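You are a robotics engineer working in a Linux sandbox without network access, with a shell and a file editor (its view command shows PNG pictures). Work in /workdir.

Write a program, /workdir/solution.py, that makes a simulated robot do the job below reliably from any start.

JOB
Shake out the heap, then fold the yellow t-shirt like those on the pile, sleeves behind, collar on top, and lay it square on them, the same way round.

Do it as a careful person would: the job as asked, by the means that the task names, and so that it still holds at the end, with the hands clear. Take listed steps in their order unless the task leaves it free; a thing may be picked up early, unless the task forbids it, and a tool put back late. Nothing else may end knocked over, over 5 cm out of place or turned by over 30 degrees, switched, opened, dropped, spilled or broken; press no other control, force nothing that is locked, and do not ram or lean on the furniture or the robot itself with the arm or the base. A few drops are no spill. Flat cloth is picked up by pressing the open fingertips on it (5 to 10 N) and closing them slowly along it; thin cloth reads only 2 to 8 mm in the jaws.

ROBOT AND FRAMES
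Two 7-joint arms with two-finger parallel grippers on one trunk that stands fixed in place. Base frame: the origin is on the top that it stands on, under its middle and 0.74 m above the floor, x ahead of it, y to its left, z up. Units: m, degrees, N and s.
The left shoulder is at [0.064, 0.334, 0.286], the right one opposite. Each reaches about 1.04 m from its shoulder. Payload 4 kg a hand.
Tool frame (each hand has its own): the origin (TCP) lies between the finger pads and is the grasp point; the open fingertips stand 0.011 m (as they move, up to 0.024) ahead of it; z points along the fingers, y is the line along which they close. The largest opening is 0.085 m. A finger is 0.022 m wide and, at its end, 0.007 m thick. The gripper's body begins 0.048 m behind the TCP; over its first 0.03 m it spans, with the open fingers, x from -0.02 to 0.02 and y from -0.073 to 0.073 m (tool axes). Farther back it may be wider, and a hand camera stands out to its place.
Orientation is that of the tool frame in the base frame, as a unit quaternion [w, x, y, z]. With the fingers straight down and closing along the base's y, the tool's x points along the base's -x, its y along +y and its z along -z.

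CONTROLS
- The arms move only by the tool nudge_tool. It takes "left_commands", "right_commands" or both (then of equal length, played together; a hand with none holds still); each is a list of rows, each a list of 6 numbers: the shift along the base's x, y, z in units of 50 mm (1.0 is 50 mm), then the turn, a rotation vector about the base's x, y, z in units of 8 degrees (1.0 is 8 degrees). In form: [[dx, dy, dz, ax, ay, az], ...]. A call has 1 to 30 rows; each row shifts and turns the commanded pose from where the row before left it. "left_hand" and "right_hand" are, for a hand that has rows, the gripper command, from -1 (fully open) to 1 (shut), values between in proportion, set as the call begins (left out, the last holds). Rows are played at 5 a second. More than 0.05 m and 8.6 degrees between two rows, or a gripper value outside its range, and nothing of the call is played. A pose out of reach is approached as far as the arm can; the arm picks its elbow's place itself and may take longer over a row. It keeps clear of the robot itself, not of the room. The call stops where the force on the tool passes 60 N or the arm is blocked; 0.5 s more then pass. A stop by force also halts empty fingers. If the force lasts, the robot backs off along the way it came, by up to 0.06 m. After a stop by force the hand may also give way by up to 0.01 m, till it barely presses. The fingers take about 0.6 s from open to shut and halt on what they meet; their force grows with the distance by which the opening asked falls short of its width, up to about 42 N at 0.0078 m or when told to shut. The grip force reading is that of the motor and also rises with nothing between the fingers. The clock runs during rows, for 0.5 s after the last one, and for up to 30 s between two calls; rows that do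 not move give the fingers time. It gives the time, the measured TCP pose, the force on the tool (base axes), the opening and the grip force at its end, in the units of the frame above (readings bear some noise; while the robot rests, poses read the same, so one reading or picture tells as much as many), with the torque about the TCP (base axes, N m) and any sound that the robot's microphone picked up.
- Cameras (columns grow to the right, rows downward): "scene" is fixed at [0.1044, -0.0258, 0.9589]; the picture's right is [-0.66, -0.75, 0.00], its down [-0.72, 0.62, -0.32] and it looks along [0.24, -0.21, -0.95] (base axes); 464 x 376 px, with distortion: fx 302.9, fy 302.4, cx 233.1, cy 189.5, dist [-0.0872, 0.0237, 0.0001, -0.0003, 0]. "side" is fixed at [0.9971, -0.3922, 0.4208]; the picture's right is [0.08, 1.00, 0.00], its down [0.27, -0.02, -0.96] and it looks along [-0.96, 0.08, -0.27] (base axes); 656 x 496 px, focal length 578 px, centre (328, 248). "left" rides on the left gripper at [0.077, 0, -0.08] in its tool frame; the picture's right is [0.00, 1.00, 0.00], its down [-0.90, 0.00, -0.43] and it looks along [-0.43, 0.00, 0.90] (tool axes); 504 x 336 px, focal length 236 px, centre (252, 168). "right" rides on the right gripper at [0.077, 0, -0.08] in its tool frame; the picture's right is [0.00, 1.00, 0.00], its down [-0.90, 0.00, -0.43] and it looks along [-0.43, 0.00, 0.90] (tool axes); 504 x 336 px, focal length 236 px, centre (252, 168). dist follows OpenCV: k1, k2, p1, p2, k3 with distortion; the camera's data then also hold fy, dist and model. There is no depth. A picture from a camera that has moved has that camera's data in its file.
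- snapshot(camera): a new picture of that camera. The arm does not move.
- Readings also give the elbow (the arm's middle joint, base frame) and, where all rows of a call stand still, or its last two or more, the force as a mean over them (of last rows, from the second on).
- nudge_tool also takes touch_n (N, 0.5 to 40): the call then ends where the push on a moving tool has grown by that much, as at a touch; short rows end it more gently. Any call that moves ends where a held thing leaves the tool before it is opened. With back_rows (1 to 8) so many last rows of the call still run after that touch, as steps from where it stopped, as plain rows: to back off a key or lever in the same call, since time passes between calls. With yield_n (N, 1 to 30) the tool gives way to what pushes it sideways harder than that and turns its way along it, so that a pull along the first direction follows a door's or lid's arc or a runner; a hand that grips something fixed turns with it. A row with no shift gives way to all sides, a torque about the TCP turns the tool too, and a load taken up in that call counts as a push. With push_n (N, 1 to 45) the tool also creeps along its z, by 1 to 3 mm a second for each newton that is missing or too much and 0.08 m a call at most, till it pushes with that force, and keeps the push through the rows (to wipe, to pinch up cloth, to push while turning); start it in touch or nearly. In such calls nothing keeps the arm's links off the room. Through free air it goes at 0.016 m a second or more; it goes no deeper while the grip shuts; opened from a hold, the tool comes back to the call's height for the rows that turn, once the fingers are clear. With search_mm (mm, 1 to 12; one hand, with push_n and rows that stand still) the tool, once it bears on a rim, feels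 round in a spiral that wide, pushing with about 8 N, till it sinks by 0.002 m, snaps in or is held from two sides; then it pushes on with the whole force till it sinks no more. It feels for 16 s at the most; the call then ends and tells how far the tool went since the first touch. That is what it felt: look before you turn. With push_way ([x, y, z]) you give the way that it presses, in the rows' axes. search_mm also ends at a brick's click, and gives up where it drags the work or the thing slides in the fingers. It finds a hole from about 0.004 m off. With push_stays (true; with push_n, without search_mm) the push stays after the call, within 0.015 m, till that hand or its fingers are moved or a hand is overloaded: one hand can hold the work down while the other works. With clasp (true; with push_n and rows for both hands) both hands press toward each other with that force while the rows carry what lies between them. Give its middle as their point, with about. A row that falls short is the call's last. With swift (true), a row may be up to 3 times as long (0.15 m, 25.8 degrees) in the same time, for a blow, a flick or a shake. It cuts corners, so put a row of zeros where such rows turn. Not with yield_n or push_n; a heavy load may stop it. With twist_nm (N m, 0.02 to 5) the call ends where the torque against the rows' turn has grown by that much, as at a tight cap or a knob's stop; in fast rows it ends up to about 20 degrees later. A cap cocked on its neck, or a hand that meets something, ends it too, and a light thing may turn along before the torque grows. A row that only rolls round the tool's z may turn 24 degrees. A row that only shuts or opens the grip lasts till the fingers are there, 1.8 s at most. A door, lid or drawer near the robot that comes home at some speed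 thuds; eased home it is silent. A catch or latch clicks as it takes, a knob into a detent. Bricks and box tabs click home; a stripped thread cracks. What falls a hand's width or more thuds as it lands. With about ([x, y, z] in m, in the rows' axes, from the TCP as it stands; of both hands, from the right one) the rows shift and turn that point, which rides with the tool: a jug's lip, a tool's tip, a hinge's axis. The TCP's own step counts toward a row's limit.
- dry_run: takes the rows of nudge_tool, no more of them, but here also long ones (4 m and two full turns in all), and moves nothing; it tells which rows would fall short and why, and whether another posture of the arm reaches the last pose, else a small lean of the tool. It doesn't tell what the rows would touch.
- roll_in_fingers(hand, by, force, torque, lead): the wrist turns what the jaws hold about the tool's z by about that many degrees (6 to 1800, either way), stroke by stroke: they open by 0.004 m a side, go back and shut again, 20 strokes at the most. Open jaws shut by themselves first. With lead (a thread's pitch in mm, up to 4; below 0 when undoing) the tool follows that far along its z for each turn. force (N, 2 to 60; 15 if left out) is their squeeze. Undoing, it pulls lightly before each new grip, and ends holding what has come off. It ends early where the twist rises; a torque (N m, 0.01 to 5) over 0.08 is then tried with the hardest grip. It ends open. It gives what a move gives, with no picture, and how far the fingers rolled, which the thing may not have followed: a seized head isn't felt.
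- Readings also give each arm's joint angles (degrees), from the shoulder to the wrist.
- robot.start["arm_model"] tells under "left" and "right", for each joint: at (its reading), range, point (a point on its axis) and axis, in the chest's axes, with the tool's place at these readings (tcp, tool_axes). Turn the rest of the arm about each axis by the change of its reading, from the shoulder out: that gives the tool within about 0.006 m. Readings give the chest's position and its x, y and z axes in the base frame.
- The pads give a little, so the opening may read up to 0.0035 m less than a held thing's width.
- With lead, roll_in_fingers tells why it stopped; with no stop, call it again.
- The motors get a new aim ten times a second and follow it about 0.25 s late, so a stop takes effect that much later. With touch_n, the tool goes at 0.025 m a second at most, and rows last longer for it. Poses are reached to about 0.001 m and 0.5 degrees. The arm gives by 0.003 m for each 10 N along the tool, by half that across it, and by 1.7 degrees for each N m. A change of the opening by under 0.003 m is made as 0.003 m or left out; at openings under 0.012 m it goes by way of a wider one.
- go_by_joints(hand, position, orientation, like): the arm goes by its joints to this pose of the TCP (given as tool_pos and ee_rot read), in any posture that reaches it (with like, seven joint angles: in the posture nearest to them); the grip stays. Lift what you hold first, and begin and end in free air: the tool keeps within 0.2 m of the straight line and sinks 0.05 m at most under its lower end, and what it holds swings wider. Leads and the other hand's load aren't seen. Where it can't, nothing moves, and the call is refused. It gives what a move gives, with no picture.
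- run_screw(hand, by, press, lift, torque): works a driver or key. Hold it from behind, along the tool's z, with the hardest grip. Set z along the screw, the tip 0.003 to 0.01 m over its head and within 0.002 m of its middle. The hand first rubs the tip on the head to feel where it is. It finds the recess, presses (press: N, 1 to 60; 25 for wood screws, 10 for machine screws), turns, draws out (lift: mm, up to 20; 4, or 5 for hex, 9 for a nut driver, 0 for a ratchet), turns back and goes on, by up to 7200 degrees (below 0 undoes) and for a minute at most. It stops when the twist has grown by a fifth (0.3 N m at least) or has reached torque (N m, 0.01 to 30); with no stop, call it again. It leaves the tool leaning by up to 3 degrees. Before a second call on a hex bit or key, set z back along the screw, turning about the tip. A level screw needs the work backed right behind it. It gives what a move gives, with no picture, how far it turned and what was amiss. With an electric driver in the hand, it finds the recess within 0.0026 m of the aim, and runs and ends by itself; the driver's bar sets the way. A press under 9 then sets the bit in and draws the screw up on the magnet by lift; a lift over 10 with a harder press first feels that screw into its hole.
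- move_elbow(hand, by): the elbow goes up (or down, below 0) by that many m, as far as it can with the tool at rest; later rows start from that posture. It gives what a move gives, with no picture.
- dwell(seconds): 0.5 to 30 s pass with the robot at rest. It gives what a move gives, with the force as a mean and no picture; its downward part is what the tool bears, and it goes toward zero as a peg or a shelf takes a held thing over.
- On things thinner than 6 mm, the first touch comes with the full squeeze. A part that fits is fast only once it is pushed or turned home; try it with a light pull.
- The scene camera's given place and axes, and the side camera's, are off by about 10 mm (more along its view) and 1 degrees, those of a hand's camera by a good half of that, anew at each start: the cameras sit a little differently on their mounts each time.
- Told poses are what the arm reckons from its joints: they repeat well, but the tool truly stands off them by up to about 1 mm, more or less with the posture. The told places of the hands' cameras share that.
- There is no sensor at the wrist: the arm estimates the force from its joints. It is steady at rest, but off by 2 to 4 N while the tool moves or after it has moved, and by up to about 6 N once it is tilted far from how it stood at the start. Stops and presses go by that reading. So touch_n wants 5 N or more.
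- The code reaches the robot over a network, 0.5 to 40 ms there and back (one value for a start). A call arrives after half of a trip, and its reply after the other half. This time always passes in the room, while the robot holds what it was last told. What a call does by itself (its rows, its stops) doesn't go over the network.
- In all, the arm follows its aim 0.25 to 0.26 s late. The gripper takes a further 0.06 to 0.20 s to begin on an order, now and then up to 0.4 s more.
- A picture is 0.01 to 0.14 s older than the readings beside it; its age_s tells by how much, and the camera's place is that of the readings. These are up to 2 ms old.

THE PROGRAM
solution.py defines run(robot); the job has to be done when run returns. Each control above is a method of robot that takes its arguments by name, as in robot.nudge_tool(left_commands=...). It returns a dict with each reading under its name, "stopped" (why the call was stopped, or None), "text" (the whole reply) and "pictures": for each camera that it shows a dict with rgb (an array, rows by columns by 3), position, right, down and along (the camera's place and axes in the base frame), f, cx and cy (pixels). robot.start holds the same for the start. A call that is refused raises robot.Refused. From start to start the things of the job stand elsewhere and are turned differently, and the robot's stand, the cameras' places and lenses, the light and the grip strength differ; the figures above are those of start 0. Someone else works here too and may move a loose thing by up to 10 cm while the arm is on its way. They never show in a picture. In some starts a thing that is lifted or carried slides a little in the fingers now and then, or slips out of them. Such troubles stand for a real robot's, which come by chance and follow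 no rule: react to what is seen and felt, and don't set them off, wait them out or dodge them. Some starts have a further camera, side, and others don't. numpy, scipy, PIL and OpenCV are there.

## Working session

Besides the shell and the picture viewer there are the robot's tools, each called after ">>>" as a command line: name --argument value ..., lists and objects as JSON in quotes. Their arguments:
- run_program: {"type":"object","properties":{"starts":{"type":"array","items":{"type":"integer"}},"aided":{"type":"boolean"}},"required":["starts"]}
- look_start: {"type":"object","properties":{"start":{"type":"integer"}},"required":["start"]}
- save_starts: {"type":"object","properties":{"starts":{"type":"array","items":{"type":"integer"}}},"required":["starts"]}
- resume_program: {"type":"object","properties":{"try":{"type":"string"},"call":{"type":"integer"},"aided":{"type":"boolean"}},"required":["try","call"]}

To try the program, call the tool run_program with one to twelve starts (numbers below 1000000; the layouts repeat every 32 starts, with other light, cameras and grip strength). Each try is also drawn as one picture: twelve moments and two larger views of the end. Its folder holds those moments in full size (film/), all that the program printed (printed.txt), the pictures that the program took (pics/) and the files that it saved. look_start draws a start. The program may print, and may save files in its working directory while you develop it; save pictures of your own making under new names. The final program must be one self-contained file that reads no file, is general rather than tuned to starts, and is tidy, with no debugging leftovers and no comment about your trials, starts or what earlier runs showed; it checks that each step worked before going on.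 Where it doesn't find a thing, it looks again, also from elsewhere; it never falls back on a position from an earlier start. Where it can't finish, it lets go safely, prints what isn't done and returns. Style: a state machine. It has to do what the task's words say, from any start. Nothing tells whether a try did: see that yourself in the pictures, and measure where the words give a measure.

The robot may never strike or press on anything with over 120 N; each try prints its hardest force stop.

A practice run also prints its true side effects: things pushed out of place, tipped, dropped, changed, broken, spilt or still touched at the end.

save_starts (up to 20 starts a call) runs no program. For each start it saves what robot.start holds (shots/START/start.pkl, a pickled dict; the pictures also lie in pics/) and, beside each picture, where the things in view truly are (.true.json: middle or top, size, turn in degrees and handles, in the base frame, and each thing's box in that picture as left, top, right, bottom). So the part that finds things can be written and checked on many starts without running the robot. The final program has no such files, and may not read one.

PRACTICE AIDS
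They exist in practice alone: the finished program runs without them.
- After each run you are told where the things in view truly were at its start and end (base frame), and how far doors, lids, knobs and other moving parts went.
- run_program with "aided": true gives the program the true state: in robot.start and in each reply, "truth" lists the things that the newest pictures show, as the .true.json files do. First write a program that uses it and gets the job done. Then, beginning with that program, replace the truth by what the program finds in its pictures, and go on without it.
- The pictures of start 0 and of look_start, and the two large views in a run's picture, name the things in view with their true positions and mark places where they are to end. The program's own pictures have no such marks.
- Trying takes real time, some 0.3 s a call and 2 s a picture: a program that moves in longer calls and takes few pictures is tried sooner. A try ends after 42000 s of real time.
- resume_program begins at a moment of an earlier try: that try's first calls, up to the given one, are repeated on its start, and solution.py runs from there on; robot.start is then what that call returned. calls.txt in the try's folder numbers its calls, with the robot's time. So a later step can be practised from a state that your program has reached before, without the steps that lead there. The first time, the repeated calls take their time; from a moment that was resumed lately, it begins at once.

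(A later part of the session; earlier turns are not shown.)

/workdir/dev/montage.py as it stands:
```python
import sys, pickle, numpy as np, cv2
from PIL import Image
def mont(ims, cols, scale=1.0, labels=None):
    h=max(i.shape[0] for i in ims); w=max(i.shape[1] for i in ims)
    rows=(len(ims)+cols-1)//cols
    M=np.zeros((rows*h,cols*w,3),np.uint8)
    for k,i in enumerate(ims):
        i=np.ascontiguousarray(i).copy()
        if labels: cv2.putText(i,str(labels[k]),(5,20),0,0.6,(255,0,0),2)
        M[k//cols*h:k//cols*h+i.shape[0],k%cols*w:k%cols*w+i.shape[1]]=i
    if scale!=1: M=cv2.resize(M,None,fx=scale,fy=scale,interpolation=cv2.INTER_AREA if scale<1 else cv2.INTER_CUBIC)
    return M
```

```bash
cd /workdir; ls; ls dev; cat dev/base.py
```

```text
dev
mock
pics
runs
shots
solution.py
start0
view
base.py
clear.py
cloth.py
exp1.py
exp2.py
exp3.py
exp4.py
exp5.py
fitik.py
jit.py
kin.py
kmock.py
mf.py
mock.py
montage.py
piles.pkl
render.py
show.py
t1.py
import time, pickle
import numpy as np
import cv2
from scipy import ndimage
from scipy.spatial.transform import Rotation as Rot

SIDES = ("left", "right")
R0 = Rot.from_quat([1, 0, 0, 0])
BASE = {"left": np.array([0.06, 0.33]), "right": np.array([0.06, -0.33])}
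LOGF = open('log.txt','w')
def say(*a):
    print(*a,file=LOGF,flush=True)

def orient(yaw, tx, ty):
    return Rot.from_rotvec([ty, -tx, 0], degrees=True) * Rot.from_euler("z", yaw, degrees=True) * R0

def angles(R, near):
    z=R.apply([0,0,1]); a=np.degrees(np.arccos(np.clip(-z[2],-1,1)))
    t=z[:2]/max(np.linalg.norm(z[:2]),1e-9)*a
    x=(Rot.from_rotvec([t[1],-t[0],0],degrees=True).inv()*R).apply([1,0,0]); yaw=np.degrees(np.arctan2(x[1],x[0]))
    return np.r_[near+(yaw-near+180)%360-180,t]

def P(x, y, z, yaw=0.0, tx=0.0, ty=0.0):
    return np.array([x, y, z, yaw, tx, ty], float)

def view_pose(eye, target, yaw=0.0):
    eye=np.array(eye,float); a=np.array(target,float)-eye; a/=np.linalg.norm(a)
    d=-np.array([np.cos(np.radians(yaw)),np.sin(np.radians(yaw)),0]); d-=a*(d@a); d/=np.linalg.norm(d)
    C=np.array([[0,1,0],[-0.9035,0,-0.4286],[-0.4286,0,0.9035]]).T
    R=Rot.from_matrix(np.array([np.cross(d,a),d,a]).T@C.T)
    return np.r_[eye-R.apply([0.077,0,-0.08]),angles(R,yaw)]

def yellow(rgb):
    f=cv2.GaussianBlur(rgb.astype(np.float32),(0,0),0.6)+6
    y=np.log(f[...,1]/f[...,2]); r=np.log(f[...,0]/f[...,1])
    m=(y-1.5*np.abs(r-0.15)>0.5)|((f[...,1]>225)&(y>0.15)&(y>3.5*r)&(r>-0.05))
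    return m

RES=0.002; X0,Y0=-0.1,-0.65; NX,NY=425,650
def ortho(pic,img,z=0.004):
    x,y=np.meshgrid(X0+RES*np.arange(NX),Y0+RES*np.arange(NY),indexing='ij')
    d=np.stack([x,y,np.full_like(x,z)],-1)-pic['position']
    w=np.maximum(d@pic['along'],1e-3)
    return cv2.remap(img,(pic['cx']+pic['f']*(d@pic['right'])/w).astype(np.float32),(pic['cy']+pic['f']*(d@pic['down'])/w).astype(np.float32),cv2.INTER_LINEAR)

def shirt_map(pic,z=0.004):
    m=ortho(pic,yellow(pic['rgb']).astype(np.float32),z)>0.5
    m=ndimage.binary_opening(m,iterations=2)
    l,n=ndimage.label(m)
    if n==0: return m
    return ndimage.binary_fill_holes(l==1+np.argmax(np.bincount(l.ravel())[1:]))

def pts_of(m):
    return np.argwhere(m)*RES+[X0,Y0]

def G(w): return float(np.clip(1-2*w/0.085,-1,1))

class Bot:
    def __init__(s, robot):
        s.robot=robot; s.last=robot.start; s.log=[]; s.n=0; s.t0=time.time(); s.truth=None
    def pos(s,h): return np.array(s.last[h+"_tool_pos"],float)
    def rot(s,h):
        w,x,y,z=s.last[h+"_ee_rot"]; return Rot.from_quat([x,y,z,w])
    def pose(s,h):
        d=s.pos(h)[:2]-BASE[h]; az=np.degrees(np.arctan2(d[1],d[0]))
        return np.r_[s.pos(h),angles(s.rot(h),az+s.last[h+'_joint angles'][6]*(1 if h=='right' else -1))]
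    def note(s,r,tag=''):
        if 'left_tool_pos' in r: s.last=r
        s.n+=1
        say(s.n,tag,'t',r.get('time'),'real %.0f'%(time.time()-s.t0),'stop',r.get('stopped'))
        for h in SIDES: say('     ',h[0],np.round(s.pose(h)[:3],3).tolist(),np.round(s.pose(h)[3:]).tolist(),r.get(h+'_opening'),r.get(h+'_ft_force'),[round(v) for v in r.get(h+'_joint angles')])
        for l in r['text'].split('\n'):
            if not l.startswith(('time','left','right','chest')): say('      #',l)
        return r
    def nudge(s,tag='',**k):
        return s.note(s.robot.nudge_tool(**k),tag)
    def play(s,paths,tag='',**k):
        n=len(next(iter(paths.values()))); rows={}
        for h,path in paths.items():
            p,R=s.pos(h),s.rot(h); out=[]
            for q in path:
                Q=orient(*q[3:]); out.append([float(v) for v in np.r_[(q[:3]-p)/0.05,(Q*R.inv()).as_rotvec(degrees=True)/8]]); p,R=q[:3],Q
            rows[h]=out
        for i in range(0,n,30):
            r=s.nudge(tag,**{h+"_commands":v[i:i+30] for h,v in rows.items()},**k)
            if r['stopped']: break
        return r
    def move(s,left=None,right=None,step=0.09,turn=20,lg=None,rg=None,minrows=1,tag='move',**k):
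        goals={h:np.atleast_2d(g) for h,g in (("left",left),("right",right)) if g is not None}
        cur={h:s.pose(h) for h in goals}; paths={h:[] for h in goals}
        if 'touch_n' in k or 'push_n' in k: step,turn=min(step,0.045),8
        elif step>0.049 or turn>8: k['swift']=True
        for j in range(max(len(g) for g in goals.values())):
            n=minrows; to={h:g[min(j,len(g)-1)] for h,g in goals.items()}
            for h in goals:
                d=to[h]-cur[h]; n=max(n,int(np.ceil(max(np.linalg.norm(d[:3])/step,np.linalg.norm(d[3:])/turn))))
            for h in goals:
                paths[h]+=[cur[h]+(to[h]-cur[h])*(i+1)/n for i in range(n)]; cur[h]=to[h]
        if lg is not None: k['left_hand']=lg
        if rg is not None: k['right_hand']=rg
        return s.play(paths,tag,**k)
    def grip(s,h,g,n=1,**k):
        hs=SIDES if h=='both' else (h,)
        for x in hs: k[x+"_commands"]=[[0]*6]*n; k[x+"_hand"]=g
        return s.nudge('grip',**k)
    def snap(s,c,tag=''):
        r=s.robot.snapshot(camera=c)
        s.n+=1
        say(s.n,'snap',c,tag)
        for t in r.get('truth') or []:
            if 'yellow t' in t['name']: s.truth=t; say('      truth',t['own_corners'],t['neck'],t['lies_open'],t['top_z'])
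        s.log.append((tag,c,r['pictures'][c],r.get('truth'),{k:v for k,v in s.last.items() if k not in('pictures','text')}))
        s.save()
        return r['pictures'][c]
    def save(s):
        pickle.dump(s.log,open('log.pkl','wb'))
```

```bash
cd /workdir; cat dev/exp5.py; ls runs 2>/dev/null | head -50; ls tries 2>/dev/null
```

```text
def unit(deg): return np.array([np.cos(np.radians(deg)),np.sin(np.radians(deg))])
def head(v): return np.degrees(np.arctan2(v[1],v[0]))
class Frame:
    def __init__(s,o,phi): s.o=np.array(o,float); s.phi=phi; s.ev=unit(phi); s.eu=unit(phi-90)
    def xy(s,u,v): return s.o+u*s.eu+v*s.ev
    def uv(s,p): d=np.array(p)[...,:2]-s.o; return np.stack([d@s.eu,d@s.ev],-1)
    def P(s,u,v,z,yaw,tu=0,tv=0): return P(*s.xy(u,v),z,s.phi+yaw,*(tu*s.eu+tv*s.ev))
UP=lambda z:P(0,0,z)
def pinch(b,poses,w=0.04,via={},lift=0.06):
    k={h[0]+'g':G(w) for h in poses}
    b.move(**{h:via.get(h,[])+[p+UP(0.034+lift),p+UP(0.034)] for h,p in poses.items()},**k,tag='approach')
    hs='both' if len(poses)==2 else list(poses)[0]
    b.grip(hs,G(w),3,push_n=7)
    b.grip(hs,1,2,push_n=7)
def corners(b,tag):
    b.snap('scene',tag); return np.array(b.truth['own_corners'])
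def store(b,n):
    if hasattr(b.robot,'store'): b.robot.store(n)

YC=-0.165; XT=0.178
def release(b,d,w=0.03,up=0.1,hs=SIDES):
    b.grip('both' if len(hs)==2 else hs[0],G(w),2)
    b.move(**{h:[b.pose(h)+P(*d,0.02),b.pose(h)+P(*d,up)] for h in hs},tag='clear')
def look(b,tag,eye=(0.42,-0.1,0.5),at=(0.3,-0.17,0),yaw=-85):
    b.move(left=view_pose(eye,at,yaw),right=P(0.45,-0.52,0.2,-10))
    pic=b.snap('left',tag); b.snap('side',tag)
    return pic,corners(b,tag)
def s_drape(b):
    half=np.linalg.norm(b.pos('left')-b.pos('right'))/2-0.006; b.half=half
    W=[(0.62,0.32,15),(0.56,0.26,5),(0.42,0.17,-5),(0.28,0.10,-20),(XT+0.02,0.085,-30),(XT,0.05,-30)]
    for V in (W[:4],W[4:]):
        b.move(left=[P(x,YC+half,z,-10,t) for x,z,t in V],right=[P(x,YC-half,z,10,t) for x,z,t in V],step=0.06)
        b.snap('side','draped'); b.snap('scene','draped')
    b.snap('left','draped'); b.snap('right','draped')
def s_sleeves(b):
    half=np.linalg.norm(b.pos('left')-b.pos('right'))/2
    def arc(sg,A): return [P(XT,YC+sg*(0.11+0.135*np.cos(np.radians(a))),0.04+0.10*np.sin(np.radians(a)),-10*sg,-30,sg*(-20+20*a/180)) for a in A]
    b.move(left=arc(1,(10,35,55,60,60,60,60)),right=arc(-1,(10,35,60,90,120,150,180)),step=0.05,turn=10)
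    b.snap('side','sl1'); b.snap('scene','sl1')
    b.grip('right',G(0.03),2)
    r=b.pose('right')
    b.move(right=[r+P(0.01,0,0.05),r+P(0.05,-0.08,0.14),r+P(0.15,-0.25,0.16)],left=arc(1,(60,65,90,120,150,180)),step=0.07)
    release(b,(0.01,0),hs=('left',))
    look(b,'sleeves')
def s_hem(b):
    pic,c=look(b,'sleeves'); l,r=sorted(c[:2,:2],key=lambda p:-p[1]); yc=(l[1]+r[1])/2
    l=np.array([min(l[0]-0.014,0.535),l[1]-0.012]); r=np.array([min(r[0]-0.014,0.535),r[1]+0.012])
    pinch(b,{'left':P(*l,0,0),'right':P(*r,0,0)})
    def arc(p,sg): return [P(p[0],p[1]-sg*0.05*(1-np.cos(a)),0.028+0.028*np.sin(a)+0.006*a/np.pi,0,0,-sg*15*a/np.pi) for a in np.radians([45,90,135,180])]
    b.move(left=arc(l,1),right=arc(r,-1),step=0.04,turn=8)
    b.snap('side','hem'); b.snap('scene','hem'); b.snap('left','hem')
    release(b,(0,0))
def s_half(b):
    pic,c=look(b,'strip'); p=pts_of(shirt_map(pic)); q=p[p[:,0]>p[:,0].max()-0.04]
    yc=(q[:,1].min()+q[:,1].max())/2; xh=min(c[:2,0].mean()-0.018,0.522); xn=b.truth['neck'][0]-0.012; say('strip',yc,np.ptp(q[:,1]),xh,xn)
    F=Frame((xn+0.14,yc),0); v=xh-F.o[0]
    pl=lambda f,v,z,tv=0:f.P(-0.078,v,z,-90,12,tv); pr=lambda f,v,z,tv=0:f.P(0.078,v,z,-90,-15,tv)
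    pinch(b,{'left':pl(F,v,0),'right':pr(F,v,0)},w=0.04)
    W=[(F,v,0.07)]; R=0.17
    for a in (10,25,40,55,70):
        F2=Frame(F.o+[0.02+R*np.sin(np.radians(a)),R*(1-np.cos(np.radians(a)))],a); W.append((F2,v-0.01,0.085))
    b.move(left=[pl(*w) for w in W],right=[pr(*w) for w in W],step=0.048,turn=8)
    b.snap('side','towed'); b.snap('scene','towed')
    W=[(F2,v-0.05,0.15,0),(F2,0.15,0.2,0),(F2,0.04,0.185,5),(F2,-0.06,0.125,10),(F2,-0.115,0.05,20)]
    b.move(left=[pl(*w) for w in W],right=[pr(*w) for w in W],step=0.048,turn=8)
    b.snap('side','half'); b.snap('scene','half')
    release(b,-F2.ev*0.02)
def s_carry(b):
    pic,c=look(b,'packet',(0.46,0,0.45),(0.33,-0.07,0)); p=pts_of(shirt_map(pic,0.012))
    (cx,cy),_,a=cv2.minAreaRect((p*1000).astype(np.float32)); F=Frame((cx/1000,cy/1000),(a-25)%90+25); p=F.uv(p)
    lo,hi=np.percentile(p,0.5,axis=0),np.percentile(p,99.5,axis=0); say('packet',F.o,F.phi,lo,hi)
    F=Frame(F.xy((lo[0]+hi[0])/2,hi[1]-0.014),F.phi); length=hi[1]-lo[1]
    pr=lambda f,v,z,tv=0:f.P(-0.075,v,z,-90,12,tv); pl=lambda f,v,z,tv=0:f.P(0.075,v,z,-90,-15,tv)
    pinch(b,{'right':pr(F,0,0),'left':pl(F,0,0)},w=0.05,via={'right':[pr(F,-0.2,0.2),pr(F,0,0.16)],'left':[pl(F,0.1,0.3),pl(F,0,0.16)]})
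    pile=[t for l in b.log for t in l[3] if 'blue t' in t['name']]
    pc,pa=(pile[-1]['centre'][:2],pile[-1]['yaw']-90) if pile else ((0.35,0.3),-10)
    T=Frame(pc,pa+180); W=[(F,-0.03,0.12),(F,-0.12,0.25),(F,-0.14,0.33)]
    m=F.xy(0,-0.14); e=T.xy(0,0.1)
    for a in (0.25,0.5,0.75,1): W.append((Frame(m+(e-m)*a+[0.1*np.sin(np.pi*a),0],F.phi+(T.phi-F.phi)*a),0,0.33,25*a))
    b.move(right=[pr(*w) for w in W],left=[pl(*w) for w in W],step=0.048,turn=8)
    b.snap('side','carried'); b.snap('scene','carried')
    W=[(T,0.1,0.29,25),(T,0.04,0.24,25),(T,-0.04,0.16,25),(T,-0.09,0.11,25),(T,-0.115,0.08,30)]
    b.move(right=[pr(*w) for w in W],left=[pl(*w) for w in W],step=0.03,turn=8)
    b.snap('scene','placed')
    release(b,-T.ev*0.025,0.04)
    b.move(left=view_pose([pc[0]+0.08,pc[1],0.45],[pc[0]-0.04,pc[1],0],0),right=P(0.5,-0.2,0.25,60))
    b.snap('left','end'); b.snap('scene','end'); b.snap('side','end')
STAGES=[s_drape,s_sleeves,s_hem,s_half,s_carry]
def run(robot):
    import os
    b=Bot(robot); a,z=map(int,os.environ.get('ST','0,2').split(','))
    for k in range(a,z): STAGES[k](b); store(b,'st%d'%(k+1))
002_start1
004_start0
005_start0
005_start1
005_start10
005_start12
005_start18
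005_start2
005_start20
005_start22
005_start3
005_start4
005_start5
005_start9
006_start0
006_start2
006_start3
006_start9
m
```

```bash
cd /workdir; cat runs/006_start2/calls.txt | cut -c1-200 | tail -15; diff <(cat dev/base.py dev/exp5.py) solution.py && echo same
```

```text
36 52.4 s nudge_tool
37 54.9 s nudge_tool
38 54.9 s snapshot
39 55.7 s nudge_tool
40 55.7 s snapshot
41 56.4 s nudge_tool
42 56.4 s snapshot
43 57.1 s nudge_tool
44 57.2 s snapshot
45 57.2 s snapshot
46 60.7 s nudge_tool
47 60.7 s snapshot
48 60.7 s snapshot
49 60.7 s snapshot
50 60.8 s snapshot
same
```

>>> resume_program --try "006_start2" --call 45 --aided true

```text
start 2: the program crashed; ended at 61 s after 8 calls; force stops 0; side effects: tw tee is still touched; picture: runs/007_start2/film.png
truly, at the start (base frame, m): yellow t-shirt middle [0.325, -0.164, 0.037], its own corners (two of the hem, then the upper outer ends) [[0.337, -0.232, 0.002], [0.307, -0.188, 0.002], [0.315, -0.054, 0.001], [0.388, -0.178, 0.005]], the middle of its top edge [0.331, -0.13, 0.058], 16% lying open; blue plug middle [0.345, -0.614, 0.006], turned 90.0 degrees; red plug middle [0.307, -0.626, 0.006], turned 90.0 degrees; yellow plug middle [0.269, -0.614, 0.006], turned 90.0 degrees; brown plug middle [0.231, -0.626, 0.006], turned 90.0 degrees; green plug middle [0.193, -0.602, 0.006], turned 90.0 degrees
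truly, at the end (base frame, m): yellow t-shirt middle [0.232, -0.166, 0.016], its own corners (two of the hem, then the upper outer ends) [[0.46, -0.322, 0.01], [0.422, 0.016, 0.01], [0.189, 0.091, 0.018], [0.165, -0.422, 0.037]], the middle of its top edge [0.206, -0.184, 0.007], 66% lying open; green plug middle [0.193, -0.602, 0.006], turned 90.0 degrees; brown plug middle [0.231, -0.626, 0.006], turned 90.0 degrees; yellow plug middle [0.269, -0.614, 0.006], turned 90.0 degrees; red plug middle [0.307, -0.626, 0.006], turned 90.0 degrees; folded green t-shirt middle [0.334, 0.288, 0.01], turned 69.0 degrees; folded blue t-shirt middle [0.344, 0.289, 0.031], turned 72.0 degrees; blue plug middle [0.345, -0.614, 0.006], turned 90.0 degrees
Traceback (most recent call last):
  File "solution.py", line 208, in run
    for k in range(a,z): STAGES[k](b); store(b,'st%d'%(k+1))
                                       ~~~~~^^^^^^^^^^^^^^^^
  File "solution.py", line 134, in store
    if hasattr(b.robot,'store'): b.robot.store(n)
                                 ~~~~~~~~~~~~~^^^
TypeError: Robot.__getattr__.<locals>.call() takes 0 positional arguments but 1 was given
```

```bash
cd /workdir; cat runs/007_start2/calls.txt | tail -12; cat runs/007_start2/log.txt; cat dev/show.py; ls runs/007_start2 runs/007_start2/pics
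```

```text
42 56.4 s snapshot
43 57.1 s nudge_tool
44 57.2 s snapshot
45 57.2 s snapshot
46 59.9 s nudge_tool
47 59.9 s snapshot
48 60.0 s snapshot
49 61.1 s nudge_tool
50 61.1 s snapshot
51 61.1 s snapshot
52 61.1 s snapshot
53 61.1 s snapshot
1 move t 59.9 real 107 stop None
      l [0.282, 0.093, 0.102] [-10.0, -20.0, 1.0] 0.0027 [1.0, -8.9, 0.2] [49, 32, 18, 113, -23, 57, -6]
      r [0.28, -0.424, 0.099] [10.0, -20.0, -1.0] 0.0048 [0.7, 7.7, -0.6] [-57, 43, -61, 123, 40, 64, -21]
2 snap side draped
      truth [[0.528, -0.321, 0.01], [0.488, 0.016, 0.011], [0.297, 0.094, 0.072], [0.269, -0.426, 0.084]] [0.297, -0.185, 0.034] 0.58 0.105
3 snap scene draped
      truth [[0.528, -0.321, 0.01], [0.488, 0.016, 0.011], [0.297, 0.094, 0.072], [0.269, -0.426, 0.084]] [0.295, -0.185, 0.032] 0.58 0.105
4 move t 61.1 real 157 stop None
      l [0.178, 0.09, 0.05] [-10.0, -30.0, 0.0] 0.0027 [4.5, -7.6, -0.1] [50, 39, 12, 123, -34, 49, 1]
      r [0.178, -0.42, 0.05] [10.0, -30.0, -0.0] 0.0048 [1.7, 6.3, -1.3] [-54, 49, -52, 135, 47, 58, -29]
5 snap side draped
      truth [[0.46, -0.322, 0.01], [0.422, 0.016, 0.01], [0.189, 0.091, 0.018], [0.165, -0.422, 0.037]] [0.206, -0.184, 0.008] 0.66 0.055
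6 snap scene draped
      truth [[0.46, -0.322, 0.01], [0.422, 0.016, 0.01], [0.189, 0.091, 0.018], [0.165, -0.422, 0.037]] [0.206, -0.184, 0.007] 0.66 0.055
7 snap left draped
      truth [[0.46, -0.322, 0.01], [0.422, 0.016, 0.01], [0.189, 0.091, 0.018], [0.165, -0.422, 0.037]] [0.206, -0.184, 0.007] 0.66 0.055
8 snap right draped
      truth [[0.46, -0.322, 0.01], [0.422, 0.016, 0.01], [0.189, 0.091, 0.018], [0.165, -0.422, 0.037]] [0.206, -0.184, 0.007] 0.66 0.055
import sys,glob; sys.path.insert(0,'/workdir/dev')
from montage import *
# usage: show.py out cols scale run:idx,idx ...
out,cols,scale=sys.argv[1],int(sys.argv[2]),float(sys.argv[3]); ims=[];lab=[]
for a in sys.argv[4:]:
    run,_,sel=a.partition(':'); L=pickle.load(open(glob.glob(f'/workdir/runs/{run}')[0]+'/log.pkl','rb'))
    if sel and sel[0] in '-0123456789': idx=[int(i) for i in sel.split(',')]
    else: idx=[i for i,l in enumerate(L) if not sel or any(x in l[0]+' '+l[1] for x in sel.split(','))]
    for i in idx:
        im=L[i][2]['rgb']; ims.append(cv2.resize(im,None,fx=504/im.shape[1],fy=504/im.shape[1],interpolation=cv2.INTER_AREA)); lab.append(f'{run[-2:]} {i} {L[i][0]}')
Image.fromarray(mont(ims,cols,scale,lab)).save(f'/workdir/view/{out}.png')
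runs/007_start2:
calls.txt
film
film.png
log.pkl
log.txt
pics
printed.txt
solution.py

runs/007_start2/pics:
055_scene.json
055_scene.png
057_side.json
057_side.png
058_scene.json
058_scene.png
060_side.json
060_side.png
061_scene.json
061_scene.png
062_left.json
062_left.png
063_right.json
063_right.png
```

View /workdir/runs/007_start2/film.png

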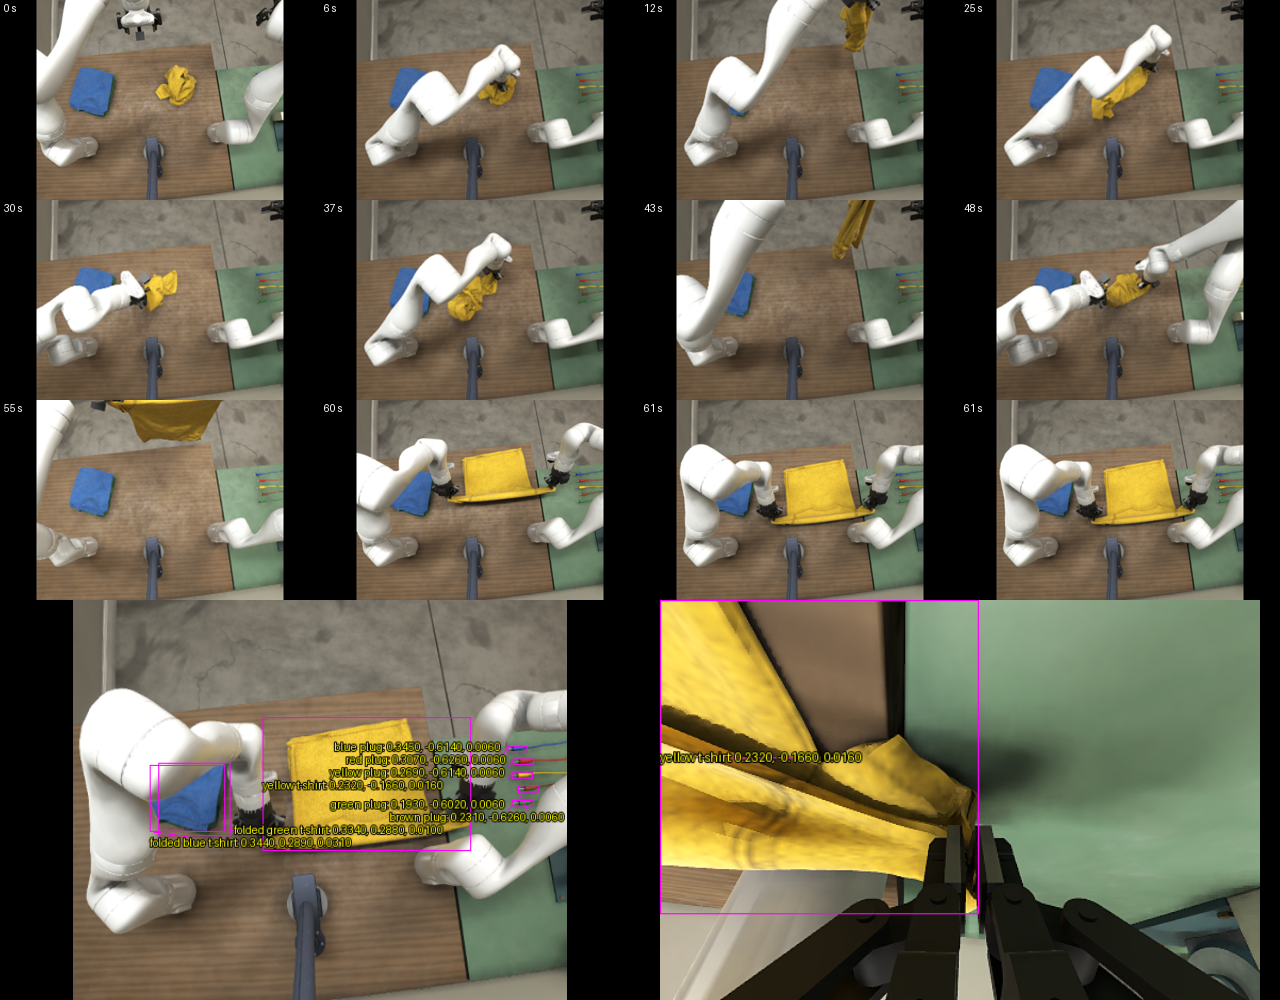

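```bash
cd /workdir; python3 dev/show.py a 3 1.0 007_start2
```

```text
(no output)
```

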